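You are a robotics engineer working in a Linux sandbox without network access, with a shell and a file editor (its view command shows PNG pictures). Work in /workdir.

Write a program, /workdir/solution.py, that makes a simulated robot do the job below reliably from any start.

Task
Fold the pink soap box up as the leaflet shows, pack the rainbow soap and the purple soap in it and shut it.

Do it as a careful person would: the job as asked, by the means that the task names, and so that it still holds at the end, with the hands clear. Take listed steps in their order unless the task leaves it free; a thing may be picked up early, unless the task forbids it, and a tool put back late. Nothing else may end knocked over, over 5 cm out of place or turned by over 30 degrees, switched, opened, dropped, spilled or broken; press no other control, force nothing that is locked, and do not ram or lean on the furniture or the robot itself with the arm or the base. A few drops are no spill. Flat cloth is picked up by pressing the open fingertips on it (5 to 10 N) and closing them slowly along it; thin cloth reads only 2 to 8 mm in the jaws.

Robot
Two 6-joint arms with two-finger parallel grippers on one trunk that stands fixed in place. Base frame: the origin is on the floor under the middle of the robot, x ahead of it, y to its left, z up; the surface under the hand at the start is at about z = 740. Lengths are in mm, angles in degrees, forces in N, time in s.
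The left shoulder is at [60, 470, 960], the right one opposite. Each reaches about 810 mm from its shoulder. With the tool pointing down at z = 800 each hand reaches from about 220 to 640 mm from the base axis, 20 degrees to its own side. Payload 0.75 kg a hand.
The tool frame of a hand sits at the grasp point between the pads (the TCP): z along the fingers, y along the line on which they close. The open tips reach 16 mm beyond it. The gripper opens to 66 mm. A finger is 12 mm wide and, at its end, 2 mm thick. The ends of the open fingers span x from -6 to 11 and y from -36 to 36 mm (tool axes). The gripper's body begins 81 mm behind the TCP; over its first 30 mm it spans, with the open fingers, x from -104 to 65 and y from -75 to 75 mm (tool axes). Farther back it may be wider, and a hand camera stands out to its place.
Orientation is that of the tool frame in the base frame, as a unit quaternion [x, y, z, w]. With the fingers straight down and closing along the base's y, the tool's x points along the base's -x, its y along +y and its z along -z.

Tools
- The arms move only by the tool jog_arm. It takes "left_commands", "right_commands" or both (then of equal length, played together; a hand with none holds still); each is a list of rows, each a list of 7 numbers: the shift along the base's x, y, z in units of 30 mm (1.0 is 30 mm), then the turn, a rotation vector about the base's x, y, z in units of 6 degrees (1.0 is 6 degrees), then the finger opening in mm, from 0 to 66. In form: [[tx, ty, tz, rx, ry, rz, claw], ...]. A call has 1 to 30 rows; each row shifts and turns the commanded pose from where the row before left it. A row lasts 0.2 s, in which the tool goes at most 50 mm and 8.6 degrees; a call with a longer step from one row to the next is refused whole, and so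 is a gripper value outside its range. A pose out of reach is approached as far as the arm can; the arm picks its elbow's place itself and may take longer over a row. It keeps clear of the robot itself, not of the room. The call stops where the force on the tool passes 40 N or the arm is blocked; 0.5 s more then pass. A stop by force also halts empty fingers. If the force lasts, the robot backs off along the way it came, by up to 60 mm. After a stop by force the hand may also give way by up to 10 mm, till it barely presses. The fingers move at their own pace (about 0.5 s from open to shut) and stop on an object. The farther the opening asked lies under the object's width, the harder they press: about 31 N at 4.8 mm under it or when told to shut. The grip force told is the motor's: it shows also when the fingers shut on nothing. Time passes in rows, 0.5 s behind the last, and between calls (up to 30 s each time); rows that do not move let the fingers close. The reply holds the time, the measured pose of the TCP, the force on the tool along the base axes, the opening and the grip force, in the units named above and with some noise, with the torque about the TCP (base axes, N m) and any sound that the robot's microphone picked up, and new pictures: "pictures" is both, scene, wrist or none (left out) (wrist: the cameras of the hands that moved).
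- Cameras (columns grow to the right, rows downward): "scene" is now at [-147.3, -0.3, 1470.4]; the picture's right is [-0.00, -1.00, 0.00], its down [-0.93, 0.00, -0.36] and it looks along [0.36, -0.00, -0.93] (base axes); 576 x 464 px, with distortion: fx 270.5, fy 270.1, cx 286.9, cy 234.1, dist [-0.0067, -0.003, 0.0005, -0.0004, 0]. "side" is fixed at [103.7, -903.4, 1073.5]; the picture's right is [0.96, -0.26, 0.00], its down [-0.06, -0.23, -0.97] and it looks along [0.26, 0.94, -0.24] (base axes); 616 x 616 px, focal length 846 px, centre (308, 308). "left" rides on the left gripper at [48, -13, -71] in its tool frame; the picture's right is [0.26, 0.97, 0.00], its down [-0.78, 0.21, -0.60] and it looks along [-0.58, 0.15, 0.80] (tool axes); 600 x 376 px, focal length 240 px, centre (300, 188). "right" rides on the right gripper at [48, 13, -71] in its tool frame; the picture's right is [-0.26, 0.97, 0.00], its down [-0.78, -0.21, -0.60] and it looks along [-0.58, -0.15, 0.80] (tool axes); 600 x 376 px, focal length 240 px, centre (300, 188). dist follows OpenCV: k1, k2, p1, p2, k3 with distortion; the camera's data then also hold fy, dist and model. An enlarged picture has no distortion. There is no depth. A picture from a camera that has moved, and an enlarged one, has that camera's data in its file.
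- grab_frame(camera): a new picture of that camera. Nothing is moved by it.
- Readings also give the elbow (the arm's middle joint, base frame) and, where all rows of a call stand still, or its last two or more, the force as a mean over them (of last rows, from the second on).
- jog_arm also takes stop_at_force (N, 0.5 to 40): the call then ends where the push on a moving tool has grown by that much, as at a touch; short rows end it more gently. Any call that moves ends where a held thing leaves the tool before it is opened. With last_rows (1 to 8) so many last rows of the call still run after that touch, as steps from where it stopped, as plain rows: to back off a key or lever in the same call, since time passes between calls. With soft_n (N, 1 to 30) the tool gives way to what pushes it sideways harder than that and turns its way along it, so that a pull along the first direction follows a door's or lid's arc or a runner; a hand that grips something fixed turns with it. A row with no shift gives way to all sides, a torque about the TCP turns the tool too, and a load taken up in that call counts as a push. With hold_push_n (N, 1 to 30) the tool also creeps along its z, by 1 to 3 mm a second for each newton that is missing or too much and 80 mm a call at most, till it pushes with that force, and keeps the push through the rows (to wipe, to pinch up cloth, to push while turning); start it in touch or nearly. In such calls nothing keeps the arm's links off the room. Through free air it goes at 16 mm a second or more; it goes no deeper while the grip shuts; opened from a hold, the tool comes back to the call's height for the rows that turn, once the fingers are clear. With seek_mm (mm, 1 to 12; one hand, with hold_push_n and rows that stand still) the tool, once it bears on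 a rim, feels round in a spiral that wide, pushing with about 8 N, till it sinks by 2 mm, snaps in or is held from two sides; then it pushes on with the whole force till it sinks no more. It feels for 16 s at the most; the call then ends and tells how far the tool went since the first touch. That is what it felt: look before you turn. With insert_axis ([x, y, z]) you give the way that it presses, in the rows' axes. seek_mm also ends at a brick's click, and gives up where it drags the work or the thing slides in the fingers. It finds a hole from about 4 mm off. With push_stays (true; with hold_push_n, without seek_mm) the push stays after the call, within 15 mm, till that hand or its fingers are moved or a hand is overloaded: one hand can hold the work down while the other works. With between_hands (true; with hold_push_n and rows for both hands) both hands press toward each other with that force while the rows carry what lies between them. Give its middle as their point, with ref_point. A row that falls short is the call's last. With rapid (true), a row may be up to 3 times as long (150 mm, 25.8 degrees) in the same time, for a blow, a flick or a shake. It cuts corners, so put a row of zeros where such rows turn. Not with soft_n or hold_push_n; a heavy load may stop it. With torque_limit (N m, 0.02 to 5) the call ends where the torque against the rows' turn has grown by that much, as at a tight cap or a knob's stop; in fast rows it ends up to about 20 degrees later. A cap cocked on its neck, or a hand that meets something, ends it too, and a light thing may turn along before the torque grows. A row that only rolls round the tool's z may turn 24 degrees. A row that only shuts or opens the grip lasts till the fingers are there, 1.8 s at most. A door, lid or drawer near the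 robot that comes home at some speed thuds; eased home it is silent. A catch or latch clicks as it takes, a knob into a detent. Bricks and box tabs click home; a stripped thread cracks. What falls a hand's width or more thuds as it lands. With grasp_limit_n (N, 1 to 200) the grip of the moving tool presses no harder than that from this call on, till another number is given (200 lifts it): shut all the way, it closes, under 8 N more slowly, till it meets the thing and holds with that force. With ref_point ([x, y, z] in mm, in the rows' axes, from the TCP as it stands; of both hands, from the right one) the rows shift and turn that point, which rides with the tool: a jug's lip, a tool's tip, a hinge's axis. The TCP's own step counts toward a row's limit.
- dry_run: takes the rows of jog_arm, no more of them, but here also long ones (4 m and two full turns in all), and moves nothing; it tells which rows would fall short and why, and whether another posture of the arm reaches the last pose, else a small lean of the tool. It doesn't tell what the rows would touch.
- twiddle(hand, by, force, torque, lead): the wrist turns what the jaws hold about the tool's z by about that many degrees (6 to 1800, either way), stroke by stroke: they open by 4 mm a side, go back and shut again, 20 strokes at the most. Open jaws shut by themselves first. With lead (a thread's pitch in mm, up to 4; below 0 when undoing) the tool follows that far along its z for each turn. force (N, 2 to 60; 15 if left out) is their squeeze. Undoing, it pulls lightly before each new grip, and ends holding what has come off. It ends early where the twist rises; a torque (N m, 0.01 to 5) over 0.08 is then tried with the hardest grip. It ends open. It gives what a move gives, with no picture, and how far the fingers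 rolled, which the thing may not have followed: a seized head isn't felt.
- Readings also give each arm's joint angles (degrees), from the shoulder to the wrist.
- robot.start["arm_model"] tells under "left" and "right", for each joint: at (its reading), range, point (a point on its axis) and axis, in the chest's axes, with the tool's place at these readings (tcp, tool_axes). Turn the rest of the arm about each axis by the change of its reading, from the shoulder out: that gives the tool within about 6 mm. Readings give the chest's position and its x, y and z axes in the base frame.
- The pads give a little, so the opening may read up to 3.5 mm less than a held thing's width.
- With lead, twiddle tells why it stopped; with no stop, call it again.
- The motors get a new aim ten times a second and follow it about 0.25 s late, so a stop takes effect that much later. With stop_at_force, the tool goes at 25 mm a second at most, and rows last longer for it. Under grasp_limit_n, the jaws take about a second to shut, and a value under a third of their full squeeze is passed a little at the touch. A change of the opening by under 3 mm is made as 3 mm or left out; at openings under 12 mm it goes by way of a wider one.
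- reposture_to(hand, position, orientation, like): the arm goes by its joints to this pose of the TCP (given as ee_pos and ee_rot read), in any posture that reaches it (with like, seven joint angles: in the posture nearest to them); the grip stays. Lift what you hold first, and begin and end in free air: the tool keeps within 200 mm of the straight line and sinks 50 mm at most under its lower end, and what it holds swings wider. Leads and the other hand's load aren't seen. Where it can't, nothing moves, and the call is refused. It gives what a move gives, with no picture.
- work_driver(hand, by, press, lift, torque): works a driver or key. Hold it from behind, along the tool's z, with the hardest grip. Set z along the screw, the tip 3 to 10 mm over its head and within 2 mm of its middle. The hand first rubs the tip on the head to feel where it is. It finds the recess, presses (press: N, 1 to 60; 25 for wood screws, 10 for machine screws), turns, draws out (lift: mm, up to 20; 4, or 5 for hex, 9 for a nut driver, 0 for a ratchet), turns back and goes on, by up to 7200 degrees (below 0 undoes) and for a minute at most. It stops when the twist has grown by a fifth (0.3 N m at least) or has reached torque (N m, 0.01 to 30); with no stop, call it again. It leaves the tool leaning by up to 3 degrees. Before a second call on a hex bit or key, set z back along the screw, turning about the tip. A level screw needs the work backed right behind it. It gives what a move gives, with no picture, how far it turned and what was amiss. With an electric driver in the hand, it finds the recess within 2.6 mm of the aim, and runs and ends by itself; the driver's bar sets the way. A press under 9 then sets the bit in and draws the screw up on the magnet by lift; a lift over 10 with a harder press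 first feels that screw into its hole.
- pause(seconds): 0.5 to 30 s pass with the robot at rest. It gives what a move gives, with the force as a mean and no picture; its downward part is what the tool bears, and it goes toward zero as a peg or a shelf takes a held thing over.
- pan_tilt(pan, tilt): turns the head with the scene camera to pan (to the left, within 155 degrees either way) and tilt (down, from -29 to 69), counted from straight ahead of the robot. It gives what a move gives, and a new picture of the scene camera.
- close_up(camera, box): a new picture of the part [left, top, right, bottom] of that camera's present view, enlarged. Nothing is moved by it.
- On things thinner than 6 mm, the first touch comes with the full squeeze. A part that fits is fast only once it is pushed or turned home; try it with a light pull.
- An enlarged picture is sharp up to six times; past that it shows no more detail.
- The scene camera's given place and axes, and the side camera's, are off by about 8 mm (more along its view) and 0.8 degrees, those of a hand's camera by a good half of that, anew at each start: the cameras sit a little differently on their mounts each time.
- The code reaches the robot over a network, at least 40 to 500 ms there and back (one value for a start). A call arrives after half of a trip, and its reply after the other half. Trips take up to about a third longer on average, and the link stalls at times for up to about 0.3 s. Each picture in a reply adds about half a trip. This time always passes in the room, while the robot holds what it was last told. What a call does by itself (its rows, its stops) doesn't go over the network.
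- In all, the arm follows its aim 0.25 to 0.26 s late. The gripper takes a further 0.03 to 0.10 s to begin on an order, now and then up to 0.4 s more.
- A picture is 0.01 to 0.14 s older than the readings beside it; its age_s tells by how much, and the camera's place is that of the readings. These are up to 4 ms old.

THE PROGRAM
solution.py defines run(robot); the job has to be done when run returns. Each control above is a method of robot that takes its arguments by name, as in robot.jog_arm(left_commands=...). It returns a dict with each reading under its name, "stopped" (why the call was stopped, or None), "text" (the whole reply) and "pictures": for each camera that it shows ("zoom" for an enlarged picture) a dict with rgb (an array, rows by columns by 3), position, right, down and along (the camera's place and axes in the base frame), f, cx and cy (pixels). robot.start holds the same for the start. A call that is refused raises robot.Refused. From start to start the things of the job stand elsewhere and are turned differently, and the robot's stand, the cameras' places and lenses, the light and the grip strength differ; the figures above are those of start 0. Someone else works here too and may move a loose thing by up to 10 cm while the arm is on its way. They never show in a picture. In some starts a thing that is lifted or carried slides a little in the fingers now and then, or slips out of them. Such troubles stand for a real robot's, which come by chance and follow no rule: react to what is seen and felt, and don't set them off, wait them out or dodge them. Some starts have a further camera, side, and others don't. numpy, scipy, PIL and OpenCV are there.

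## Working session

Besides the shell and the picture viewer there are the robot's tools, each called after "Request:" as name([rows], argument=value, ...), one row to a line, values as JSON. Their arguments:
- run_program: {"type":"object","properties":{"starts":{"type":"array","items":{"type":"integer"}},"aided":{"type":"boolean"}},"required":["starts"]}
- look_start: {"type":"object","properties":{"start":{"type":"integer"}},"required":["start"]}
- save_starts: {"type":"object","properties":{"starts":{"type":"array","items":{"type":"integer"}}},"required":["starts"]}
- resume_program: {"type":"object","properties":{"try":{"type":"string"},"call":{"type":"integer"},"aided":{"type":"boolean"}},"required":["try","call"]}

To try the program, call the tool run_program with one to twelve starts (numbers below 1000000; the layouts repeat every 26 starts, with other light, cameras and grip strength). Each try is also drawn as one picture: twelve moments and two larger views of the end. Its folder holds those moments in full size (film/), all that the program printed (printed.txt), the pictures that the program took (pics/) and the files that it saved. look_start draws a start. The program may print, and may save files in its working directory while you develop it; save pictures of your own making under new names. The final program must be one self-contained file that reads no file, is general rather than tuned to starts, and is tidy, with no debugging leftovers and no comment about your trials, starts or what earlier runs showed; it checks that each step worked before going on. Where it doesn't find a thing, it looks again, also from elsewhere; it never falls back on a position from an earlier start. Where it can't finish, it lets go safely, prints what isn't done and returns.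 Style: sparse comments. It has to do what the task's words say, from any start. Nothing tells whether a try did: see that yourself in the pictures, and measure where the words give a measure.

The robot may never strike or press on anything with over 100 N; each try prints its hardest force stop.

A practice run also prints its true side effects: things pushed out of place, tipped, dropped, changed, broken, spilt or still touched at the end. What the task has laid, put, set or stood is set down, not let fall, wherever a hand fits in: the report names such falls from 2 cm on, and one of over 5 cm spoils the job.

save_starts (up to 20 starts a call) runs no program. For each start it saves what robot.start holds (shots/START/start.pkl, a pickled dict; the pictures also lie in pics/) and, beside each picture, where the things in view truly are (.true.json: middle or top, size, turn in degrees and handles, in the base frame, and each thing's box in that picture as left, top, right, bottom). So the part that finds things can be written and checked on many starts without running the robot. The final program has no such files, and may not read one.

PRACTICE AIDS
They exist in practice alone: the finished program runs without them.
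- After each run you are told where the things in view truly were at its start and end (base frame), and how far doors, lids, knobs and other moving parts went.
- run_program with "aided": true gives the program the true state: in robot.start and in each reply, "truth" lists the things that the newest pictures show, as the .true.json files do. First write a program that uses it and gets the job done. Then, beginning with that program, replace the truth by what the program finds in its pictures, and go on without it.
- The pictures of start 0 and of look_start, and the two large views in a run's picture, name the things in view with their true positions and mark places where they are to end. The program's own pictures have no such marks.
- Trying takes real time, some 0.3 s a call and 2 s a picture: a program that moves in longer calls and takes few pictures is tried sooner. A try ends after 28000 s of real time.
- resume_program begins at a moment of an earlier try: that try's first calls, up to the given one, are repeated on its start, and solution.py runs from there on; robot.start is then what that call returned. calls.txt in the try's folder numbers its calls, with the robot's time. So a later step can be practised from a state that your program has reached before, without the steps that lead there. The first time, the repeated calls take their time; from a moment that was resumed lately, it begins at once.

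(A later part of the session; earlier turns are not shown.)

```bash
cd /workdir && cat src/e_plan.py src/g_run.py && sed -n 1,330p src/f_job.py
```

```text
HOLD_FORCE = -26 * UP
HOLDS = [aim(*angles) for angles in product(range(0, 360, 30), (12, 22, 29, 36), (180, 90, -90, 0))]
DRAG_FORCE = -10 * UP
DRAG_SPOTS = (-104, -62), (104, -62), (-92, 140), (92, 140)


def excess(value, good, worst):
    return np.maximum((value - good) / (worst - good), 0) ** 2


def holding(spot, R):
    return Pose(vec(*spot, CARD + 5 * abs(R[2, 0])), R)


class Part:
    """A piece of work. Each way of doing it is a list of (pose, opening, force) in the box's frame."""

    def __init__(self, ways, spots=(), by_helper=False):
        self.ways, self.spots, self.by_helper = ways, list(spots), by_helper


class Stage:
    """Parts that are done with the box in one place, the helper holding it down at one of their spots."""

    def __init__(self, name, parts, result, perform, states=({},), workers=("left", "right")):
        self.name, self.parts, self.result, self.perform, self.workers = name, parts, result, perform, workers
        self.states = states  # what a failure may leave
        self.crowding = None


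class Drag:
    """Closed hands press on the flat blank and draw it along. It takes two to turn it."""

    def __init__(self, arms, spots, lean):
        self.arms, self.spots, self.turns = arms, spots, len(arms) > 1
        self.axes = [aim(-80, 8, -90) if arm.name == "left" else aim(62, lean, 90) for arm in arms]
        self.label = spots, lean  #DEV

    def poses(self, box, height=0):
        return [Pose(box((*spot, CARD + height)), R) for spot, R in zip(self.spots, self.axes)]


class Grip:
    """One hand has a side wall by its faces."""

    def __init__(self, arm, name, angle, flip, lean):
        panel = PANELS[name]
        pose = Pose(panel.crease + (panel.length - 15) * panel.out, np.c_[flip * panel.axis, flip * UP, -panel.out])
        self.arm, self.turns = arm, True
        self.pose = panel_frames(ORIGIN, {name: angle})[name] * pose * Pose((0, 0, 0), turn((0, 1, 0), lean))
        self.label = arm.name, name, flip, lean  #DEV


class Planner:
    """Finds where on the table a stage is easy for both arms, and how to slide the box there.

    Boxes are rows of x, y, yaw. Each term of a cost is 1 at its limit.
    """

    AXES = np.arange(260, 501, 20), np.arange(-100, 381, 20), np.arange(-180, 180, 10)
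    REGRIP, PER_MM = 0.12, 0.0003

    def __init__(self, rig):
        self.rig = rig
        self.grid = None

    @staticmethod
    def world(boxes, points):
        return np.c_[boxes[:, :2], np.full(len(boxes), TABLE)][:, None] + points @ yawed(-boxes[:, 2])

    def effort(self, arm, p, R, opening, force, limit):
        q, moment = arm.postures(p, R)
        out = p - arm.points[1]
        radius = np.hypot(out[:, 0], out[:, 1])
        moment += (radius * force[..., 2] - out[:, 2] * (force * out)[:, :2].sum(1) / radius) / 1000
        pushes = np.abs(force[..., :2]).max(initial=0) > 5
        terms = np.array([excess(q[:, 1], 52, 67), excess(q[:, 2], 60, 24), excess(np.abs(q[:, 3]), 100, 150),
                          excess(q[:, 4], 40, 15), excess(q[:, 4], 108, 120), excess(np.abs(q[:, 5]), 135, 163),
                          excess(moment, 9.5, 13), excess(radius, *((390, 310) if pushes else (330, 230))),
                          excess(self.rig.room.overhang(p), -20, 0) * (p[:, 2] < TABLE + 10)])
        cost = np.where(terms.max(0) <= limit, terms.sum(0), np.inf)
        alive = np.isfinite(cost)
        hand = p[alive, None] + hand_points(opening, 999) @ R[alive].swapaxes(1, 2)
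        # The robot keeps its commanded pose off the platform, and that lies about 1 mm a newton beyond the real one.
        commanded = hand + np.broadcast_to(force, p.shape)[alive, None] - (6, 0, 10)
        gap = np.minimum(self.rig.room.clearance(hand), self.rig.room.to_platform(commanded)).min(1)
        cost[alive] += np.where(excess(gap, 25, 7) <= limit, excess(gap, 25, 7), np.inf)
        return cost, q[:, 5]

    def hardest(self, arm, boxes, keys, limit):
        """The cost of the worst pose of a way, whose roll must not pass the wrist's stop."""
        cost, roll = np.zeros(len(boxes)), np.full(len(boxes), np.nan)
        for pose, opening, force in keys:
            alive = np.isfinite(cost)
            R = yawed(boxes[alive, 2])
            own, now = self.effort(arm, self.world(boxes[alive], pose.p[None])[:, 0], R @ pose.R, round(opening), R @ force, limit)
            cost[alive] = np.where(np.abs(now - roll[alive]) > 150, np.inf, np.maximum(cost[alive], own))
            roll[alive] = now
        return cost

    def room_for(self, boxes, angles, limit):
        gap = self.rig.room.clearance(self.world(boxes, card_points(angles)[::3])).min(1)
        overhang = self.rig.room.overhang(self.world(boxes, PANELS["floor"].rim[::4])).max(1)
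        terms = np.array([excess(gap, 35, 8), excess(overhang, -10, 40)])
        return np.where(terms.max(0) <= limit, terms.sum(0), np.inf) / 2

    @staticmethod
    def crowding(part, states):
        """How near the holding hand comes to the working one and to raised card, by way, hold and spot."""
        if not part.spots:
            return np.zeros((len(part.ways), len(HOLDS), 1))
        card = np.concatenate([card_points(angles) for angles in states])
        hands = np.array([[holding(spot, R)(hand_points(0, 16)) for spot in part.spots] for R in HOLDS])
        gap = lambda points, most: cKDTree(points).query(hands, distance_upper_bound=most)[0].min(-1).clip(0, most)
        swept = [np.concatenate([pose(hand_points(round(opening))) for pose, opening, _ in keys]) for keys in part.ways.values()]
        cost = np.array([excess(gap(points, 25), 25, 11) for points in swept]) + excess(gap(card[card[:, 2] > 8], 14), 14, 4)
        return np.where(cost <= 1, cost / 2 + np.linalg.norm(np.subtract(part.spots, part.spots[0]), axis=1) / 600, np.inf)

    def assess(self, stage, boxes, angles, limit=1.0):
        """The stage's cost for each box; for the first box also the worker, and the way and the hold of each part."""
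        states = angles, {**angles, **stage.result}
        if stage.crowding is None:
            stage.crowding = [self.crowding(part, states) for part in stage.parts]
        base = np.max([self.room_for(boxes, state, limit) for state in states], 0)
        best, choice = np.full(len(boxes), np.inf), None
        held = any(part.spots for part in stage.parts)
        holds = [h for h in range(len(HOLDS)) if all(np.isfinite(c[:, h]).any() for c in stage.crowding)] if held else [0]
        wrist = lambda pose: pose((0, 0, -215))
        for worker in (arm for arm in self.rig.arms if arm.name in stage.workers):
            helper, cells, tables = self.rig.other(worker), np.flatnonzero(np.isfinite(base)), []
            for part in stage.parts:
                tables.append(np.array([self.hardest(helper if part.by_helper else worker, boxes[cells], keys, limit)
                                        for keys in part.ways.values()]))
                alive = np.isfinite(tables[-1]).any(0)
                cells, tables = cells[alive], [table[:, alive] for table in tables]
            outward = worker.sign * yawed(boxes[cells, 2])[:, 1]

            @lru_cache
            def holding_down(spot, h):
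                return self.hardest(helper, boxes[cells], [(holding(spot, HOLDS[h]), 0, HOLD_FORCE)], limit)

            for h in holds if len(cells) else []:
                total, ways = base[cells], []
                for part, table, crowding in zip(stage.parts, tables, stage.crowding):
                    table, chosen = table + crowding[:, h].min(1, keepdims=True), []
                    for k, (way, keys) in enumerate(part.ways.items()):
                        spot = part.spots[crowding[k, h].argmin()] if part.spots else None
                        hold = spot and holding(spot, HOLDS[h])
                        if hold and np.isfinite(table[k]).any():
                            apart = (np.array([wrist(key[0]) - wrist(hold) for key in keys]) @ outward.T).min(0)
                            table[k] += excess(apart, 130, 60) + 0.6 * holding_down(spot, h) / len(stage.parts) ** 0.5
                        chosen.append((way, hold))
                    total = total + table.min(0) / len(stage.parts) ** 0.5
                    ways.append(chosen[table[:, 0].argmin()])
                if cells[0] == 0 and total[0] < best[0]:
                    choice = worker, ways
                best[cells] = np.minimum(best[cells], total)
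        return best, choice

    def handles(self, angles):
        walls = [name for name in ("left side", "right side") if angles.get(name, 0) > 60]
        if walls:
            return [Grip(arm, name, angles[name], flip, lean)
                    for arm, name, flip, lean in product(self.rig.arms, walls, (1, -1), (-25, 0, 25))]
        return ([Drag(self.rig.arms, spots, lean) for spots in permutations(DRAG_SPOTS, 2) for lean in (20, 32)]
                + [Drag([arm], [spot], 20) for arm in self.rig.arms for spot in ((0, 0), (0, 130))])

    def handling(self, handle, boxes, limit):
        if isinstance(handle, Grip):
            return self.hardest(handle.arm, boxes, [(handle.pose, 26, NO_FORCE), (handle.pose.shifted(0, 0, 45), 26, NO_FORCE)], limit)
        tips = self.world(boxes, np.array([(*spot, CARD) for spot in handle.spots]))
        cost = excess(tips[:, 0, 1] - tips[:, -1, 1], 130, 70) * handle.turns
        cost[cost > limit] = np.inf
        for k, (arm, R) in enumerate(zip(handle.arms, handle.axes)):
            alive = np.isfinite(cost)
            cost[alive] += self.effort(arm, tips[alive, k], np.tile(R, (alive.sum(), 1, 1)), 0, DRAG_FORCE, limit)[0]
        return cost

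    @staticmethod
    def apart(a, b):
        d = a - b
        return np.sqrt(d[..., 0] ** 2 + d[..., 1] ** 2 + (2 * wrap(d[..., 2])) ** 2)

    def ways_from(self, here, angles):
        """Shortest paths through a layer of the grid for each handle; the last layer is the box let go."""
        handles, count = self.handles(angles), len(self.grid)
        room = self.room_for(self.grid, angles, 1.0)
        free, ids = np.flatnonzero(np.isfinite(room)), np.arange(count).reshape(*map(len, self.AXES))
        steps = np.concatenate([np.c_[ids.ravel(), np.roll(ids, shift, (0, 1, 2)).ravel()]
                                for shift in product((-1, 0, 1), repeat=3) if any(shift)])
        lengths = self.apart(self.grid[steps[:, 0]], self.grid[steps[:, 1]])
        steps, lengths = steps[lengths < 40], lengths[lengths < 40]
        first, straight = self.apart(self.grid, here), self.grid[steps[:, 0], 2] == self.grid[steps[:, 1], 2]
        ahead = np.abs(wrap(self.grid[:, 2] - here[2])) <= 5
        let_go, source, edges = len(handles) * count, (len(handles) + 1) * count, []
        for k, handle in enumerate(handles):
            cost = np.full(count, np.inf)
            cost[free] = room[free] + self.handling(handle, self.grid[free], 1.0)
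            cells = np.flatnonzero(np.isfinite(cost))
            weight = self.PER_MM * lengths * (1 + 2 * cost[steps].sum(1))
            usable = np.isfinite(weight) & (straight | handle.turns)
            near, far = cells[(first[cells] < 45) & (ahead[cells] | handle.turns)], cells[first[cells] > 16]
            grip = self.REGRIP + self.handling(handle, here[None], 1.3)[0] / 4 + 3 * self.PER_MM * first[near]
            edges += [np.c_[steps[usable] + k * count, weight[usable]],
                      np.c_[cells + let_go, cells + k * count, self.REGRIP + cost[cells] / 4],
                      np.c_[far + k * count, far + let_go, 1e-6 + cost[far] / 8],
                      np.c_[np.full(len(near), source), near + k * count, grip][np.isfinite(grip)]]
        start, end, weight = np.concatenate(edges).T
        graph = sparse.csr_matrix((weight, (start.astype(int), end.astype(int))), (source + 1,) * 2)
        distance, previous = dijkstra(graph, indices=source, return_predecessors=True)

        def first_leg(cell):
            nodes = [let_go + cell]
            while previous[nodes[-1]] != source:
                nodes.append(previous[nodes[-1]])
            nodes = np.array(nodes[::-1])
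            path = np.r_[[here], self.grid[nodes[:np.argmax(nodes >= let_go)] % count]]
            path[:, 2] = here[2] + np.r_[0, np.cumsum(wrap(np.diff(path[:, 2])))]
            for _ in range(2):
                path[1:-1] = (path[:-2] + 2 * path[1:-1] + path[2:]) / 4
            return handles[nodes[0] // count], [flat_pose(*row) for row in path]

        return distance[let_go:source], first_leg

    def plan(self, stages, box, angles, patience):
        """The stage to do next, with either how to do it here or the next slide of the box."""
        here = vec(*box.p[:2], box.yaw)
        cost, choice, stage = min(((cost[0], choice, stage) for stage in stages
                                   for cost, choice in [self.assess(stage, here[None], angles, 1.3)]), key=lambda x: x[0])
        if cost > patience + self.REGRIP:
            self.grid = np.array(list(product(*self.AXES))) + (0, 0, (here[2] + 5) % 10 - 5)
            distance, first_leg = self.ways_from(here, angles)
            totals, there = min(((self.assess(other, self.grid, angles)[0] + distance, other) for other in stages), key=lambda x: x[0].min())
            cell = totals.argmin()
            LOG("plan", there.name, "here", cost, "there", self.grid[cell], totals[cell] - distance[cell], distance[cell])  #DEV
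            if totals[cell] + patience < cost:
                return there, None, first_leg(cell)
        if choice is None:
            raise Failed(f"there is no place within reach for the {stage.name}")
        LOG("do", stage.name, here, cost, choice[0].name, [(w, h and (*h.p[:2], heading_of(h.R[:, 2]), np.degrees(np.arccos(-h.R[2, 2])), round(h.R[2, 0], 1))) for w, h in choice[1]])  #DEV
        return stage, choice, None


def run(robot):
    job = Job(robot)
    try:
        job.work()
    except Failed as trouble:
        print(f"Not finished: {trouble}. Done so far: {', '.join(job.done) or 'nothing'}.")
    for arm in job.rig.arms:
        with suppress(Failed, robot.Refused):
            job.rig.park(arm)


ROLLS = (90, -90)
SOAP_PLACES = {"rainbow soap": -35, "purple soap": 35}
CARRY_HEIGHT = 58
SOAP_GRIPS = list(product((0, 14, 27), (0, 180)))
# Front wall: way of one finger (outward, up, lean) that bends its top over, and of both fingers that roll it in.
BEND = [(73, 0, 12), (71.5, 8, 8), (70, 15, 3), (66, 23, -4), (60, 27, -8), (51, 29, -8), (38, 29, -8), (26, 27, -8)]
ROLL_IN = [((66, 62), (38, 80)), ((62, 37), (34, 57)), ((42, 36), (14, 57)), ((28, 34), (0, 57)), ((17, 32), (-11, 56)),
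           ((7, 30), (-20, 53)), ((4, 26), (-24, 46)), ((3, 23), (-24, 38)), ((3, 20), (-23, 30)), ((2, 17), (-21, 23)),
           ((2, 12), (-20, 16)), ((2, 9), (-19, 11))]
# Lid flap: outer finger, inner finger, force.
LEVER = [(38, 3, -18, 28, 0, 0), (14, 3, -42, 28, -3, 0), (14, 7, -42, 18, -8, -1), (15, 12, -40, 8, -8, -5),
< truncated lines 268-307 >
...e direction into the lid."""
    crease, both = behind_lid(box), wall + lid
    along, outside = vec(cosd(both), sind(both)), vec(sind(both), -cosd(both))
    edge = vec(0, CARD / 2) + 36.1 * vec(cosd(wall), sind(wall)) + 94 * along + CARD / 2 * outside
    across, flank = vec(cosd(lean), -sind(lean)), vec(sind(lean - 22), cosd(lean - 22))
    end = edge - below * flank + 5 * across if flank @ outside < 0 else edge - below * along + 5 * across * np.sign(across @ outside)
    return crease.pose(*end, lean), crease.vector(*-outside)


ON_SOAPS = Pose((0, -8, CARD + SOAP[2] + 2.5), aim(90, 32, 180))


def at_front(y, z, roll):
    return Pose((0, y, z), aim(90, 28, roll))


class Job:
    def __init__(self, robot):
        self.robot, self.rig = robot, Rig(robot)
        self.planner = Planner(self.rig)
        self.box, self.angles, self.soaps, self.packed = flat_pose(350, 100, 0), {}, {}, set()
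        self.scene_error, self.done, self.states = np.zeros(3), [], [{}]
        self.held_at = self.in_hand = None

    # Looking

    def survey(self):
        """Finds the box from the head, in whichever of its possible states explains the picture best, and the soaps."""
        view, fits = self.rig.overview(), []
        view.pose.p -= self.scene_error
        for state in self.states:
            angles = {**self.angles, **state}
            if rough := find_box(view, angles, self.box, 60 if self.angles else 180):
                box, bent, _, _ = fit_box(view, rough, angles, vec(10, 10, 1, 0.1, 0.1, 5), state, (8, 5, 3))
                fits.append((explained(view, box, bent), box, {name: max(0, bent[name]) for name in state}))
        if not fits:
            raise Failed("the box isn't seen")
        if len(fits) > 1: LOG("states", [(f[0], *f[2].values()) for f in fits])  #DEV
        _, box, state = max(fits, key=lambda fit: fit[0])
        self.box = flat_pose(*box.p[:2], box.yaw)
        self.angles.update(state)
        seen = {name: soap for name in SOAP_PLACES if (soap := find_soap(view, name, Pose((400, -50, TABLE + 27)), 450))}
        self.soaps.update(seen)
        self.packed = (self.packed - set(seen)) | {name for name in seen if self.lies_right(seen[name])}
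        on_table = self.rig.room.on_table if self.done else self.box(card_points({}))
        self.rig.room = Room(view, self.box, self.angles, seen.values(), on_table)
        TRUTH("survey", None, self.box)  #DEV

    def prepare(self):
        self.scene_error = np.zeros(3)
        self.survey()
        before = self.box
        calibrated = calibrate(self.rig, before)
        self.scene_error = before.p - calibrated.p
        self.survey()
        if np.abs(calibrated.to(self.box) * (1, 1, 1, 0, 0, 100)).max() > 6:
            raise Failed("the blank moved while it was measured")
        self.box = calibrated

    def sight(self, arm, states):
        """The box's pose by the hand's camera, and the creases named in the state that fits best; None if none fits."""
        view, fits = self.rig.look(arm), []
        if self.in_hand:
            view.hide_soap(arm.pose * self.in_hand)
        for state in states:
            if found := track_box(view, self.box, {**self.angles, **state}, state):
                box, angles = found
                fits.append((explained(view, box, angles), flat_pose(*box.p[:2], box.yaw), {name: max(0, angles[name]) for name in state}))
        box, angles = max(fits, key=lambda fit: fit[0])[1:] if fits else (self.box, states[0]); LOG("locate", arm.name, FITS[-2:], self.box.to(box)[:2], angles, [(f[0], *f[2].values()) for f in fits] if len(fits) > 1 else ""); TRUTH("", None, box); KEEP(view, box, {**self.angles, **angles})  #DEV
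        return max(fits, key=lambda fit: fit[0])[1:] if fits else None

    def locate(self, arm, *states):
        found, here = self.sight(arm, states or [{}]), arm.target
        if found is None:
            self.rig.move(arm, here.shifted(0, 0, 55))
            found = self.sight(arm, states or [{}])
            self.rig.move(arm, here)
        if found is None:
            raise Failed("the box isn't where it was expected")
        self.box, angles = found
        self.angles.update(angles)

    # Holding and moving the box

    def hold(self, arm, hold):
        if self.held_at is None:
            self.rig.travel(arm, self.box * hold.shifted(0, 0, 70), claw=40)
            seen, before = self.sight(arm, [{}]), self.box
            if not seen or np.linalg.norm(seen[0].p - before.p) > 14:
                self.locate(self.rig.other(arm))
                if np.linalg.norm(self.box.p - before.p) > 10:
                    raise Failed("the box has moved")
                seen = [self.box]
            pose = seen[0] * hold
        elif np.allclose(self.held_at.p, hold.p):
            return
        else:
            pose = arm.target.shifted(self.box.R @ (hold.p - self.held_at.p))
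            self.let_go(arm, 20)
        self.rig.move(arm, pose.shifted(0, 0, 15), speed=15, claw=0, free=True)
        self.held_at = hold
        self.rig.press(arm, pose, 31)

    def let_go(self, arm, rise=70):
        pose, self.held_at = arm.target, None
        self.rig.send({arm: arm.stay(3, load=NO_FORCE) + arm.rows([pose.shifted(0, 0, 8), pose.shifted(0, 0, rise)], 20)})

    def set_to(self, arm, hover, opening, hold, *creases):
        """Brings the worker over its work and the helper down on the box. Measures creases that were begun before."""
        self.rig.travel(arm, self.box * hover, claw=opening)
        if self.held_at is None:
            self.locate(arm, {name: self.angles[name] for name in creases if name in self.angles})
        self.hold(self.rig.other(arm), hold)
        self.locate(arm)

    def drag(self, handle, path):
        rig, arms = self.rig, handle.arms
        if len(arms) == 1:
            rig.park(rig.other(arms[0]))
        for arm, pose in zip(arms, handle.poses(self.box, 65)):
            rig.travel(arm, pose, claw=30)
        self.locate(arms[0])
        if np.linalg.norm(self.box.p - path[0].p) > 25:
            return
        rig.move_together(arms, [handle.poses(self.box, 10)], 15)
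        rig.move_together(arms, [handle.poses(self.box)], 3, DRAG_FORCE)
        rig.move_together(arms, [handle.poses(box) for box in path[1:]], 10)
        LOG("dragged", [arm.pose.p - arm.target.p for arm in arms])  #DEV
        rig.move_together(arms, [handle.poses(path[-1], height) for height in (4, 65)], 15, NO_FORCE)
        self.survey()

    def carry(self, grip, path):
        rig, arm = self.rig, grip.arm
        rig.park(rig.other(arm))
        above = grip.pose.shifted(0, 0, 30) * Pose((0, 0, -35))
        rig.travel(arm, self.box * above, claw=30)
        self.locate(arm)
        if np.linalg.norm(self.box.p - path[0].p) > 25:
            return
        start = self.box * grip.pose
        rig.send({arm: arm.rows([start * Pose((0, 0, -24))], 15) + arm.rows([start], 6) + arm.stay(4, claw=0)})
        LOG("carry", arm.width)  #DEV
        if arm.width < 0.9:
            raise Failed("the hand missed the wall")
        rig.move(arm, *[box * grip.pose for box in path[1:]], speed=12)
        self.box = path[-1]
        rig.send({arm: arm.stay(2, claw=30) + arm.rows([self.box * grip.pose * Pose((0, 0, -24)), self.box * above], 15)})
        self.locate(arm)

    # Folding

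    def pry(self, arm, crease, push, radius, angle):
        """Lifts a flat panel by friction on its cut edge and keeps it up until the crease has taken a set."""
        rig, holder, length, low = self.rig, self.rig.other(arm), crease.length, 2 * sind(crease.lean)
        height, holding_down = radius * sind(angle), holder.load
        rig.move(arm, crease.pose(length + 6, 9), speed=12, claw=crease.opening, free=True)
        rig.move(arm, crease.pose(length + 5, low), speed=3, load=-9 * UP)
        LOG("table", crease.place(arm) - (length, 0), arm.force)  #DEV
        rig.move(arm, crease.pose(length, low), speed=1.5, load=crease.vector(-5, -8))
        for share in (0.65, 1):
            rig.send({arm: arm.stay(2, load=crease.vector(-share * push, -7)),
                      holder: holder.stay(2, load=crease.vector(0.5 * share * push, holder.load[2]))})
            rig.bear_down(holder, 31)
        LOG("pressed", crease.place(arm) - (length, 0), arm.force); TRUTH("", arm.name)  #DEV
        for z in np.arange(0.25, 2.3, 0.15) * height:
            a = np.degrees(np.arcsin(min(z, crease.place(arm)[1] + 5, height) / radius))
            force = crease.vector(-push * cosd(a) - 3 * sind(a), 3 * cosd(a) - push * sind(a))
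            rig.move(arm, crease.pose(length - radius * (1 - cosd(a)), low + z), load=force)
            MORE(crease.place(arm) - (length, 0), round(crease.out @ arm.force))  #DEV
            if crease.place(arm)[1] > 0.92 * height:
                break
        self.robot.pause(seconds=2)
        LOG("pried", crease.place(arm) - (length, 0), height); TRUTH("", arm.name)  #DEV
        rows = arm.rows([crease.pose(length + 2, 0.6 * height)], 3, load=NO_FORCE)
        rig.send({arm: rows + arm.rows([crease.pose(length + 9, 8)], 6), holder: holder.stay(3, load=holding_down)})

    def overfold(self, arm, crease, angle, seconds):
        """Gets under a panel that stands a little open, and folds it far over for a while."""
        rig, length, radius = self.rig, crease.length, 0.67 * crease.length
        rig.move(arm, crease.pose(length + 8, 8), speed=12, claw=crease.opening)
        rig.move(arm, crease.pose(length + 4, 0), speed=6, load=-2 * UP)
        rows = []
        for a in np.r_[12:90:7, 90:angle:8, angle]:
            z = np.clip(length * sind(a) - 5 - 0.1 * a, 0, radius) if a < 90 else CARD / 2 * (1 - cosd(a)) + radius * sind(a)
            load = 4 * crease.vector(-sind(max(a, 90)), cosd(max(a, 90)))
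            rows += arm.rows([crease.pose(crease.touching(a, z), z)], 6, load=load)
        rig.send({arm: rows})
        self.robot.pause(seconds=seconds)
        LOG("over", crease.place(arm) - (crease.touching(a, z), z)); TRUTH("", arm.name)  #DEV
        rig.move(arm, crease.pose(-0.3 * length, length), crease.pose(0, length + 20), crease.pose(-15, length + 35),
                 speed=10, load=NO_FORCE)

    def fold_part(self, name, opening, spots):
        ways = {}
        for roll in ROLLS:
            wide, crease = Crease(ORIGIN, name, roll, 40), Crease(ORIGIN, name, roll, opening)
            length = crease.length
            ways[roll] = [(wide.pose(length + 12, 60), 40, NO_FORCE), (wide.pose(length + 5, 0), 40, wide.vector(-15, 0)),
                          (wide.pose(length - 6, 20), 40, wide.vector(-15, -3)), (crease.pose(0, 22), opening, crease.vector(-10, 0)),
                          (crease.pose(-17, 15), opening, NO_FORCE), (crease.pose(-15, length + 35), opening, NO_FORCE)]
        return Part(ways, spots)

    def fold_up(self, arm, name, roll, hold, opening, angle, seconds, enough):
        length, pries, folds = PANELS[name].length, 0, 0
        hover = Crease(ORIGIN, name, roll, 40).pose(length + 12, 60)
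        self.set_to(arm, hover, 40, hold, name)
        while self.angles.setdefault(name, 0) < enough - max(folds - 1, 0):
            if max(pries, folds) == 4:
                raise Failed(f"the {name} doesn't stay up")
            if folds:
                self.rig.travel(arm, self.box * hover, claw=40)
            if self.angles[name] < 9:
                self.pry(arm, Crease(self.box, name, roll, 40), 16 + 2 * pries, length, 35 if length > 30 else 45)
                self.rig.move(arm, self.box * hover, free=True)
                self.locate(arm, {name: 12})
                pries += 1
            else:
                self.overfold(arm, Crease(self.box, name, roll, opening), angle + 3 * folds, seconds)
                self.locate(arm, {name: 0.58 * angle})
                folds += 1

    def fold_ear(self, arm, name, flip):
        """Takes the ear by its faces and turns it about its crease, which also keeps the side upright."""
        rig = self.rig
        at = lambda angle, rise=0: self.box * ear_grip(name, angle, flip, rise)
        rig.travel(arm, at(self.angles.get(name, 0), 50), claw=26)
        self.locate(arm, {name: self.angles[name]} if name in self.angles else {})
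        start = self.angles.setdefault(name, 0)
        rig.send({arm: arm.rows([at(start, 50), at(start, 25)], 15) + arm.rows([at(start)], 6) + arm.stay(4, claw=0)})
        LOG("ear", arm.width)  #DEV
        if arm.width < 0.9:
            raise Failed(f"the hand missed the {name}")
        rig.move(arm, *[at(angle) for angle in np.linspace(start, 146, 12)[1:]], speed=9)
        LOG("turned", arm.width); TRUTH("", arm.name)  #DEV
        if arm.width < 0.9:
            raise Slipped(f"the {name} slipped from the fingers")
        self.robot.pause(seconds=7)
        rows = arm.rows([at(angle) for angle in np.linspace(146, 90, 5)[1:]], 9) + arm.stay(2, claw=20)
        rig.send({arm: rows + arm.rows([at(90, 50)], 12)})
        self.angles[name] = 86

    def side_stage(self, hand):
        name, ears = f"{hand} side", [f"{hand} {end} ear" for end in ("front", "back")]
        spots = list(product(-PANELS[name].out[0] * vec(28, 18, 38), (0, -24, 24)))
        twists = [Part({flip: [(ear_grip(ear, angle, flip, rise), 26, NO_FORCE)
                               for angle, rise in ((0, 50), (0, 0), (35, 0), (70, 0), (110, 0), (146, 0), (90, 50))]
                        for flip in (1, -1)}, spots) for ear in ears]

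        def perform(arm, ways):
            if not any(ear in self.angles for ear in ears):
                self.fold_up(arm, name, *ways[0], 26, 137, 7, 76)
            for ear, (flip, hold) in zip(ears, ways[1:]):
                if self.angles.get(ear, 0) < 75:
                    self.hold(self.rig.other(arm), hold)
                    self.fold_ear(arm, ear, flip)

        return Stage(name, [self.fold_part(name, 26, spots), *twists], {name: 79, **dict.fromkeys(ears, 86)}, perform)

    def wing_stage(self, hand):
        name = f"{hand} lid wing"
        spots = list(product(-PANELS[name].out[0] * vec(30, 20, 40), (135, 108, 168)))

        def perform(arm, ways):
            self.fold_up(arm, name, *ways[0], 22, 166, 4, 87)

        return Stage(name, [self.fold_part(name, 22, spots)], {name: 96}, perform)

    def front_stage(self):
        front = lambda box, roll: Crease(box, "front wall", roll, 30, length=76.3)
        curls, rolls = {}, {}
        for roll in ROLLS:
            crease = front(ORIGIN, roll)
            places = [(85, 0), *BEND[3::2], on_wall_top(40, 60), on_wall_top(82, 60)]
            curls[roll] = [(crease.pose(70, 75), 30, NO_FORCE), *[(crease.pose(*place), 30, crease.vector(-9, 0)) for place in places]]
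            rolls[roll] = [(*crease.straddle(*places), crease.vector(-6, 0)) for places in ROLL_IN[::2]]
        locked = front_wall(89, 80, 99)
        result = {**locked, "left side": 88.5, "right side": 88.5}
```

```bash
cd /workdir && sed -n 330,700p src/f_job.py
```

```text
        def perform(arm, ways):
            (first_roll, first_hold), (second_roll, second_hold) = ways
            hover, helper = curls[first_roll][0][0], self.rig.other(arm)
            self.set_to(arm, hover, 30, first_hold, "front wall")
            for _ in range(7):
                wall, top, inner = (self.angles.setdefault(name, 0) for name in locked)
                if wall > 80 and inner > 80:
                    return self.angles.update(result)
                if wall > 38 and top > 45:
                    self.ways = arm.name, ways; CHECK("curled", self)  #DEV
                    self.states = [front_wall(52), {"front wall": 55, "inner wall": 55}, locked]
                    self.hold(helper, second_hold)
                    self.roll_in(arm, front(self.box, second_roll))
                    self.angles.update(result)
                    self.locate(arm, locked)
                    continue
                self.hold(helper, first_hold)
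                if top > 45:
                    self.states = [front_wall(47), front_wall(3)]
                    self.swing_up(arm, front(self.box, first_roll))
                else:
                    self.states = [front_wall(2, 60), front_wall(30, 12), front_wall(0, 12)]
                    self.bend_top(arm, front(self.box, first_roll))
                self.rig.move(arm, self.box * hover, free=True)
                self.locate(arm, *self.states)
            raise Failed("the front wall doesn't stay")

        parts = Part(curls, product((0, -22, 22), (15, 25))), Part(rolls, product((0, -22, 22), (68, 80)))
        return Stage("front wall", parts, result, perform)

    def bend_top(self, arm, crease):
        """Bends the front wall's top over. The finger leans inward, which keeps the wall itself flat."""
        rig = self.rig
        if self.angles["front wall"] > 18:
            rig.move(arm, crease.pose(70, 95), crease.pose(-10, 95), crease.pose(-5, 50), speed=12, claw=30)
            rig.move(arm, crease.pose(12, 36), crease.pose(24, 20), crease.pose(30, 3), speed=5, load=-12 * UP)
            self.robot.pause(seconds=6)
            rig.move(arm, crease.pose(30, 60), crease.pose(88, 60), speed=12, load=NO_FORCE)
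        if self.angles["wall top"] < 20:
            self.pry(arm, crease, 10, 48, 47)
        way = [place for place in BEND if place[1] >= 40 * sind(self.angles["wall top"]) - 14]
        rig.move(arm, crease.pose(84, way[0][1] + 8), speed=12, claw=30)
        rig.move(arm, crease.pose(80, *way[0][1:]), speed=6, load=-2 * UP)
        for place in way:
            rig.move(arm, crease.pose(*place), speed=4, load=crease.vector(-min(3 + place[1] / 4, 9), -place[1] / 12))
            LOG(place, crease.place(arm)); TRUTH("", arm.name)  #DEV
        rig.urge(arm, -crease.out)
        self.robot.pause(seconds=5)
        LOG("bent", crease.place(arm)); TRUTH("", arm.name)  #DEV
        rig.move(arm, crease.pose(45, 30, -4), crease.pose(64, 30), speed=8, load=NO_FORCE)

    def swing_up(self, arm, crease):
        """Pushes on the bent top along the wall's arc, and stops short of the ears."""
        rig, wall, top = self.rig, self.angles["front wall"], self.angles["wall top"]
        rig.move(arm, crease.pose(*on_wall_top(wall, top) + (22, 0)), speed=10, claw=30, free=True)
        for angle in np.linspace(wall + 8, 82, 6):
            rig.move(arm, crease.pose(*on_wall_top(angle, top)), speed=4, load=6 * crease.vector(-sind(angle + 50), cosd(angle + 50)))
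            LOG("swing", angle, crease.place(arm) - on_wall_top(angle, top)); TRUTH("", arm.name)  #DEV
        rig.urge(arm, -crease.out)
        self.robot.pause(seconds=5)
        LOG("swung", crease.place(arm) - on_wall_top(angle, top)); TRUTH("", arm.name)  #DEV
        rig.move(arm, crease.pose(0, 56), crease.pose(24, 56), crease.pose(32, 85), crease.pose(55, 85), speed=8, load=NO_FORCE)

    def roll_in(self, arm, crease):
        """Takes the curled wall between the fingers, draws it down into the box and squeezes till the tabs click."""
        rig = self.rig
        pose, opening = crease.straddle(*ROLL_IN[0])
        rig.travel(arm, pose, claw=opening)
        for places in ROLL_IN[1:]:
            pose, opening = crease.straddle(*places)
            miss = rig.servo(arm, pose, 12, opening, 2, 3)
            LOG(places, crease.out @ (arm.pose.p - pose.p), arm.pose.p[2] - pose.p[2], arm.width - opening, rig.servoed); TRUTH("", arm.name)  #DEV
            if miss > 11:
                raise Failed("the front wall jams")
        clicks = 0
        for middle, lean, opening in [(-9, 0, 24), (-7, 0, 0), (-5, 15, 0), (-4, 0, 0), (-5, 15, 0), (-4, -6, 0)] * 3:
            pose = Pose(crease.origin + crease.vector(middle, 9), crease.leaning(lean))
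            with suppress(Slipped):
                clicks += rig.send({arm: arm.rows([pose], 3, opening, -14 * UP) + arm.stay(2)})["text"].count("click")
            LOG("rock", middle, lean, arm.pose.p[2] - TABLE, arm.width, clicks); TRUTH("", arm.name)  #DEV
            if clicks >= 2:
                break
        upright = Pose(crease.origin + crease.vector(-4, 9), crease.leaning(0))
        rig.send({arm: arm.rows([upright], 6, load=NO_FORCE) + arm.stay(3, claw=30) + arm.rows([upright.shifted(0, 0, 70)], 15)})
        if not clicks:
            raise Failed("the tabs didn't click")

    def flap_stage(self):
        lid = lambda box, roll: Crease(box, "back wall", roll, 40, length=156.6)
        flap = lambda box, roll: Crease(box, "lid flap", roll, 40)
        ways = {}
        for roll in ROLLS:
            crease = lid(ORIGIN, roll)
            ways[roll] = [(crease.pose(168, 70), 40, NO_FORCE), (crease.pose(165, 0), 40, crease.vector(-9, 0)),
                          (crease.pose(112, 96), 40, crease.vector(-8, -5)),
                          *[(*flap(ORIGIN, roll).straddle(step[:2], step[2:4]), crease.vector(*step[4:])) for step in LEVER[1::2]]]

        def perform(arm, chosen):
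            (roll, hold), = chosen
            self.set_to(arm, ways[roll][0][0], 40, hold, "lid flap")
            reach = 4.0
            for _ in range(4):
                if self.angles.setdefault("lid flap", 0) < 25:
                    self.pry(arm, lid(self.box, roll), 9, 125, 50)
                self.lever_flap(arm, flap(self.box, roll), reach)
                self.angles.update({"back wall": 6, "lid": 8})
                self.locate(arm, {"lid flap": 58})
                if self.angles["lid flap"] > 54:
                    return
                reach -= min(5, (60 - self.angles["lid flap"]) / 2)
            raise Failed("the lid flap doesn't stay up")

        return Stage("lid flap", [Part(ways, product((0, -22, 22), (15, 5, 25)))], {"lid flap": 60}, perform)

    def lever_flap(self, arm, crease, reach):
        """One finger presses the lid down while the other bends the flap up behind it."""
        rig, again = self.rig, self.angles["lid flap"] >= 25
        steps = np.array([(26, 45, -36, 45, 0, 0), (24, 14, -38, 10, 0, 0), *LEVER[-2:]] if again else LEVER, float)
        steps = np.r_[steps, [(reach, 20, -38, 3, -4, -18)]]
        pose, opening = crease.straddle(steps[0, :2], steps[0, 2:4])
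        rig.move(arm, pose, speed=8, claw=opening)
        for a, b in zip(steps, steps[1:]):
            rows = []
            for step in np.linspace(a, b, int(np.abs(a - b)[:4].max() / 4) + 2)[1:]:
                pose, opening = crease.straddle(step[:2], step[2:4])
                rows += arm.rows([pose], 10, claw=opening, load=crease.vector(*step[4:]))
            with suppress(Slipped):
                rig.send({arm: rows})
            LOG("lever", b[:4], crease.out @ (arm.pose.p - pose.p), arm.pose.p[2] - pose.p[2], arm.width - opening); TRUTH("", arm.name)  #DEV
        self.robot.pause(seconds=4)
        rig.move(arm, arm.target.shifted(0, 0, 15), crease.pose(0, 70), speed=10, claw=40, load=NO_FORCE)

    # Packing and shutting

    def choose_grip(self, name):
        """The easiest arm and grip for a soap, with the hand's poses for taking and for laying it."""
        options = []
        for arm, (lean, roll), half_turn, yaw in product(self.rig.arms, SOAP_GRIPS, (0, 180), (90, -90)):
            grip = Pose((0, 0, 0), turn(UP, half_turn)) * soap_grip(lean, roll)
            place = soap_place(SOAP_PLACES[name], yaw) * soap_grip(lean, roll)
            take = self.soaps[name] * grip
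            way = take.to(self.box * place)
            keys = [(take.step(k * way).shifted(0, 0, 45 - TABLE), 66, NO_FORCE) for k in np.linspace(0, 1, 7)]
            turning = np.linalg.norm(way[3:])
            if turning < 2.7:
                effort = self.planner.hardest(arm, np.zeros((1, 3)), keys, 1.3)[0]
                options.append((effort + turning / 30 + lean / (700 if roll else 150), arm, grip, place))
        cost, *choice = min(options, key=lambda option: option[0])
        if not np.isfinite(cost):
            raise Failed(f"the {name} is out of reach")
        LOG("grip", cost, choice[0].name, np.degrees(np.arccos(-choice[1].R[2, 2])), np.degrees((self.soaps[name] * choice[1]).to(self.box * choice[2])[5]))  #DEV
        return choice

    def pack(self, name):
        rig = self.rig
        if name not in self.soaps:
            raise Failed(f"the {name} isn't seen")
        arm, grip, place = self.choose_grip(name)
        rig.park(rig.other(arm))
        for _ in range(3):
            rig.travel(arm, self.soaps[name] * grip.shifted(0, 0, 15) * Pose((0, 0, -60)), claw=66)
            before, found = self.soaps[name], find_soap(rig.look(arm), name, self.soaps[name], 110)
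            if found is None:
                raise Failed(f"the {name} isn't where it was seen")
            if abs(wrap(found.yaw - before.yaw)) > 90:
                found = found * Pose((0, 0, 0), turn(UP, 180))
            self.soaps[name] = found
            if np.linalg.norm(found.p - before.p) < 20:
                break
        SOAPLOG(name, found)  #DEV
        take = self.soaps[name] * grip
        rig.move(arm, take.shifted(0, 0, 25), speed=15, free=True)
        rig.send({arm: arm.rows([take], 5) + arm.stay(4, claw=0)})
        LOG("soap grip", arm.width)  #DEV
        if not 45 < arm.width < 54:
            raise Failed(f"the hand missed the {name}")
        self.in_hand = grip.inv()
        rig.move(arm, take.shifted(0, 0, CARRY_HEIGHT), speed=15, free=True)
        try:
            self.bring(arm, place)
        except Slipped:
            raise
        except Failed:
            rig.move(arm, take.shifted(0, 0, CARRY_HEIGHT))
            self.lay(arm, take)
            raise
        self.lay(arm, self.box * place)
        found = find_soap(rig.look(arm), name, self.box * place * grip.inv(), 30)
        SOAPLOG(name, found)  #DEV
        if not (found and self.lies_right(found)):
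            raise Failed(f"the {name} doesn't lie right in the box")
        self.packed.add(name)

    def bring(self, arm, place):
        """Carries the soap level to its place over the box, and looks whether the box is still there."""
        for _ in range(3):
            before = self.box
            self.rig.move(arm, (before * place).shifted(0, 0, CARRY_HEIGHT), free=True)
            if arm.width < 45:
                raise Slipped("the soap slipped")
            self.locate(arm)
            if np.linalg.norm(self.box.p - before.p) < 12:
                return
        raise Failed("the box keeps moving")

    def lay(self, arm, pose):
        self.rig.move(arm, pose.shifted(0, 0, 42), pose.shifted(0, 0, 8), speed=8)
        self.rig.move(arm, pose.shifted(0, 0, -3), speed=4, load=-3 * UP)
        clear = pose.shifted(0, 0, 25)
        self.rig.send({arm: arm.stay(2, claw=57, load=NO_FORCE) + arm.rows([clear, clear * Pose((0, 0, -50))], 10)})
        self.in_hand = None

    def lies_right(self, soap):
        corners = (self.box.inv() * soap)(list(product((-32, 32), (-25, 25), [0])))
        return (np.abs(corners[:, :2] - (0, 5)) < (73, 43)).all()

    def push_lid(self, arm, box, steps, force, forward=0):
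        rows = []
        for a, b in zip(steps, steps[1:]):
            for step in np.linspace(a, b, 4)[1:]:
                pose, inward = on_lid(box, *step)
                rows += arm.rows([pose], 6, load=force * inward - box.R[:, 1] * (3 if b[0] < 35 else forward))
        self.rig.send({arm: rows})
        LOG("lid", steps[-1], box.R.T @ (arm.pose.p - pose.p)); TRUTH("", arm.name)  #DEV

    def raise_lid(self, front, back, roll):
        """The back hand pushes the lid over, while the front hand holds the box down and then keeps it from sliding."""
        rig = self.rig
        rig.travel(front, self.box * ON_SOAPS.shifted(0, 0, 60), claw=60)
        self.locate(front)
        box = self.box
        rig.move(front, box * ON_SOAPS.shifted(0, 0, 15), free=True)
        rig.send({front: front.rows([box * ON_SOAPS], 4) + front.stay(4, load=-18 * UP)})
        self.locate(back)
        lid, crease = self.box, behind_lid(self.box)
        rig.move(back, crease.pose(165, 80), crease.pose(158, 14), free=True)
        rig.move(back, crease.pose(145, 5), crease.pose(131, 5), speed=4, load=crease.vector(-1, 0))
        self.push_lid(back, lid, LIFT_LID, 3)
        rig.send({front: front.stay(3, load=NO_FORCE) + front.rows([front.target.shifted(0, 0, 8), Pose(box((0, -60, 55)), front.target.R)], 8)})
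        self.box = box
        rig.move(front, box * at_front(-72, 50, roll), box * at_front(-68, 25, roll), speed=10, claw=0, free=True)
        rig.move(front, box * at_front(-55, 25, roll), speed=4)
        self.push_lid(back, lid, TIP_LID, 6)
        return lid

    def tuck(self, front, back, lid, roll):
        """The front hand bends the flap in past the wall, and the back hand lowers the lid."""
        rig, rearward = self.rig, self.box.R[:, 1]
        at = lambda y, z: self.box * at_front(y, z, roll)
        rig.move(front, at(-66, 28), speed=6)
        for further in (0, 4, 8):
            rig.move(front, at(-67, 66), speed=6, free=True)
            rig.move(front, at(-64, 62), speed=3, free=True)
            rig.send({front: sum((front.rows([at(y + further * (y > -42), z)], 3, load=push * rearward) for y, z, push in TUCK), [])})
            LOG("tuck0", self.box.inv()(front.pose.p), self.box.R.T @ front.force, lid.R.T @ (back.pose.p - back.target.p), lid.R.T @ back.force); TRUTH("", front.name)  #DEV
            rig.urge(front, rearward)
            LOG("tuck", self.box.inv()(front.pose.p), self.box.R.T @ front.force, lid.R.T @ (back.pose.p - back.target.p), lid.R.T @ back.force); TRUTH("", front.name)  #DEV
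            self.push_lid(back, lid, [TIP_LID[-1], LID_IN], 7)
            short = rig.urge(back, -UP, 3)
            LOG("sink", short, self.box.inv()(front.pose.p), self.box.R.T @ front.force, lid.R.T @ (back.pose.p - back.target.p), lid.R.T @ back.force); TRUTH("", front.name)  #DEV
            if short > 4:
                self.push_lid(back, lid, [LID_IN, TIP_LID[-1]], 4)
            rig.move(front, at(-50, 52), at(-66, 52), speed=5, load=NO_FORCE)
            LOG("off", self.box.inv()(front.pose.p), lid.R.T @ (back.pose.p - back.target.p), lid.R.T @ back.force); TRUTH("", front.name)  #DEV
            if short <= 4:
                return
        raise Failed("the flap doesn't go in")

    def shut(self, front, roll):
        rig, back = self.rig, self.rig.other(front)
        rig.travel(back, behind_lid(self.box).pose(100, 125), claw=40)
        if self.angles["back wall"] + self.angles["lid"] < 160:
            lid = self.raise_lid(front, back, roll)
            self.tuck(front, back, lid, roll)
        else:
            rig.travel(front, self.box * at_front(-90, 90, roll), claw=0)
            self.locate(back)
            lid = self.box
            rig.move(back, on_lid(lid, *LID_IN)[0].shifted(0, 0, 25), free=True)
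        rig.move(front, *[self.box * at_front(y, 25, roll) for y in (-68, -55)], speed=5)
        self.push_lid(back, lid, [LID_IN, LID_SHUT], 12, 2)
        short = rig.urge(back, -UP, 0)
        LOG("pressed", short, back.force); TRUTH("", front.name)  #DEV
        self.robot.pause(seconds=5)
        rig.move(front, self.box * at_front(-90, 40, roll), self.box * at_front(-110, 90, roll))
        rig.move(back, back.target.shifted(0, 0, 10), back.target.shifted(0, 0, 80), speed=8, load=NO_FORCE)
        if short > 5:
            raise Failed("the lid doesn't go down")

    def packing_stage(self):
        places = {(lean, roll, yaw): [(soap_place(x, yaw) * soap_grip(lean, roll), 57, NO_FORCE) for x in SOAP_PLACES.values()]
                  for (lean, roll), yaw in product(SOAP_GRIPS, (90, -90))}
        tucks = {roll: [(ON_SOAPS.shifted(0, 0, 60), 60, NO_FORCE), (ON_SOAPS, 60, -18 * UP), (at_front(-70, 25, roll), 0, NO_FORCE),
                        (at_front(-40, 45, roll), 0, vec(0, 10, 0))] for roll in ROLLS}
        pushes = [(behind_lid(ORIGIN).pose(*place), 40, NO_FORCE) for place in ((100, 125), (165, 80), (145, 5))]
        pushes += [(pose, 40, 8 * inward) for step in (*LIFT_LID[::2], TIP_LID[-1], LID_SHUT) for pose, inward in [on_lid(ORIGIN, *step)]]
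        nearer = "right" if sum(soap.p[1] - self.box.p[1] for soap in self.soaps.values()) <= 0 else "left"
        states = [{"back wall": wall, "lid": lid} for wall, lid in ((5, 10), (28, 14), (52, 20), (52, 42), (85, 84), (87, 96))]

        def perform(arm, ways):
            for name in sorted(set(SOAP_PLACES) - self.packed):
                self.rig.travel(arm, self.box * ON_SOAPS.shifted(0, 0, 60), claw=66)
                self.locate(arm)
                self.pack(name)
            CHECK("packed", self)  #DEV
            self.shut(arm, ways[1][0])
            self.robot.pause(seconds=5)
            self.survey()
            if self.angles["back wall"] + self.angles["lid"] < 179:
                raise Failed("the lid doesn't stay shut")

        return Stage("soaps and lid", [Part(places), Part(tucks), Part({0: pushes}, by_helper=True)], {}, perform, states, [nearer])

    # The whole

    def withdraw(self):
        """Lets go of whatever is held or pressed, and rises clear."""
        for arm in sorted(self.rig.arms, key=lambda arm: arm.load[2] < -10):
            arm.give_in()
            pose, opening = arm.pose, min(66, arm.width + 12) if arm.width > 0.9 else 0
            with suppress(Failed, self.robot.Refused):
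                rows = arm.stay(3, claw=opening)
                if pose.p[2] < TABLE + 90:
                    rows += arm.rows([pose * Pose((0, 0, -15)), (pose * Pose((0, 0, -40))).shifted(0, 0, 40)], 10)
                self.rig.send({arm: rows})
        self.held_at = self.in_hand = None

    def persist(self, action):
        for tries_left in range(5, -1, -1):
            try:
                if tries_left < 5:
                    self.survey()
                return action()
            except (Failed, self.robot.Refused) as trouble:
                LOG("TROUBLE", str(trouble)[:200]); TRUTH("", "left"); GIVE_UP()  #DEV
                self.withdraw()
                if not tries_left:
                    raise Failed(str(trouble)) from None

    def advance(self, stages):
        """Slides the box to where one of the stages is easy, and does that one."""
        for slides in range(8):
            stage, choice, slide = self.planner.plan(stages, self.box, self.angles, 0.05 * slides)
            if choice:
                worker = choice[0]
                helper = self.rig.other(worker)
                self.rig.park(helper)
                self.states = stage.states
                stage.perform(*choice)
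                self.states = [{}]
                self.rig.park(worker)
                if self.held_at:
                    self.let_go(helper)
                return stage
            LOG("slide", slide[0].label, [(*b.p[:2], b.yaw) for b in slide[1][::len(slide[1]) - 1]], len(slide[1]))  #DEV
            (self.carry if isinstance(slide[0], Grip) else self.drag)(*slide)
        raise Failed(f"the box can't be brought into place for the {stage.name}")

    def work(self):
        if not self.done:
            self.persist(self.prepare)
            self.done.append("measuring")
            CHECK("ready", self)  #DEV
        hands = "left", "right"
        for group in (lambda: map(self.side_stage, hands), lambda: [self.front_stage()], lambda: map(self.wing_stage, hands),
                      lambda: [self.flap_stage()], lambda: [self.packing_stage()]):
            while stages := [stage for stage in group() if stage.name not in self.done]:
                self.done.append(self.persist(lambda: self.advance(stages)).name)
                CHECK(self.done[-1].replace(" ", "_"), self)  #DEV
```

```bash
cd /workdir && sed -n 1,60p src/f_job.py
```

```text
ROLLS = (90, -90)
SOAP_PLACES = {"rainbow soap": -35, "purple soap": 35}
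CARRY_HEIGHT = 58
SOAP_GRIPS = list(product((0, 14, 27), (0, 180)))
# Front wall: way of one finger (outward, up, lean) that bends its top over, and of both fingers that roll it in.
BEND = [(73, 0, 12), (71.5, 8, 8), (70, 15, 3), (66, 23, -4), (60, 27, -8), (51, 29, -8), (38, 29, -8), (26, 27, -8)]
ROLL_IN = [((66, 62), (38, 80)), ((62, 37), (34, 57)), ((42, 36), (14, 57)), ((28, 34), (0, 57)), ((17, 32), (-11, 56)),
           ((7, 30), (-20, 53)), ((4, 26), (-24, 46)), ((3, 23), (-24, 38)), ((3, 20), (-23, 30)), ((2, 17), (-21, 23)),
           ((2, 12), (-20, 16)), ((2, 9), (-19, 11))]
# Lid flap: outer finger, inner finger, force.
LEVER = [(38, 3, -18, 28, 0, 0), (14, 3, -42, 28, -3, 0), (14, 7, -42, 18, -8, -1), (15, 12, -40, 8, -8, -5),
         (13, 14, -38, 3, -8, -14), (6, 18, -38, 3, -6, -18)]
# Lid: back wall's angle, lid's angle, how far below its edge the fingers bear, their lean.
LIFT_LID = [(4, 5, 10, 36), (14, 10, 12, 38), (30, 14, 15, 38), (50, 16, 22, 40), (70, 16, 28, 40), (88, 18, 32, 40), (88, 28, 34, 40)]
TIP_LID = [(88, 28, 34, 40), (88, 45, 36, 42), (88, 56, 38, 45), (88, 65, 38, 45)]
LID_IN, LID_SHUT = (88, 79, 38, 45), (89, 91, 38, 45)
# Tucking: places (y, z) and force of the fingers that push the flap in.
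TUCK = [(-57, 61, 1), (-52, 57, 4), (-47, 54, 6), (-43, 52, 6), (-39, 51, 6)]


def ear_grip(name, angle, flip, rise=0):
    panel = PANELS[name]
    up, out = PANELS[panel.parent].out, panel.out
    axes = turn(cross(out, up), 15) @ np.c_[-flip * out, flip * cross(up, out), -up]
    return panel_frames(ORIGIN, {name: angle, panel.parent: 83})[name] * Pose(panel.crease + 33 * out + (2.5 + rise) * up, axes)


def on_wall_top(wall, top):
    """The place where a finger bears on the front wall's bent top, which gives a little."""
    both = wall + top + 17
    return vec(0, CARD / 2) + 36.5 * vec(cosd(wall), sind(wall)) + 27 * vec(cosd(both), sind(both)) + 1.5 * vec(sind(both), -cosd(both))


def front_wall(*angles):
    return dict(zip(("front wall", "wall top", "inner wall"), angles))


def soap_grip(lean, roll):
    return Pose((0, 0, -12), aim(0, lean, roll))


def soap_place(x, yaw):
    return Pose((x, 5, CARD + SOAP[2]), turn(UP, yaw))


def behind_lid(box):
    return Crease(box, "back wall", 180, 0, lean=36)


def on_lid(box, wall, lid, below, lean):
    """Where the hand bears on the lid from behind, and the direction into the lid."""
    crease, both = behind_lid(box), wall + lid
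    along, outside = vec(cosd(both), sind(both)), vec(sind(both), -cosd(both))
    edge = vec(0, CARD / 2) + 36.1 * vec(cosd(wall), sind(wall)) + 94 * along + CARD / 2 * outside
    across, flank = vec(cosd(lean), -sind(lean)), vec(sind(lean - 22), cosd(lean - 22))
    end = edge - below * flank + 5 * across if flank @ outside < 0 else edge - below * along + 5 * across * np.sign(across @ outside)
    return crease.pose(*end, lean), crease.vector(*-outside)
```

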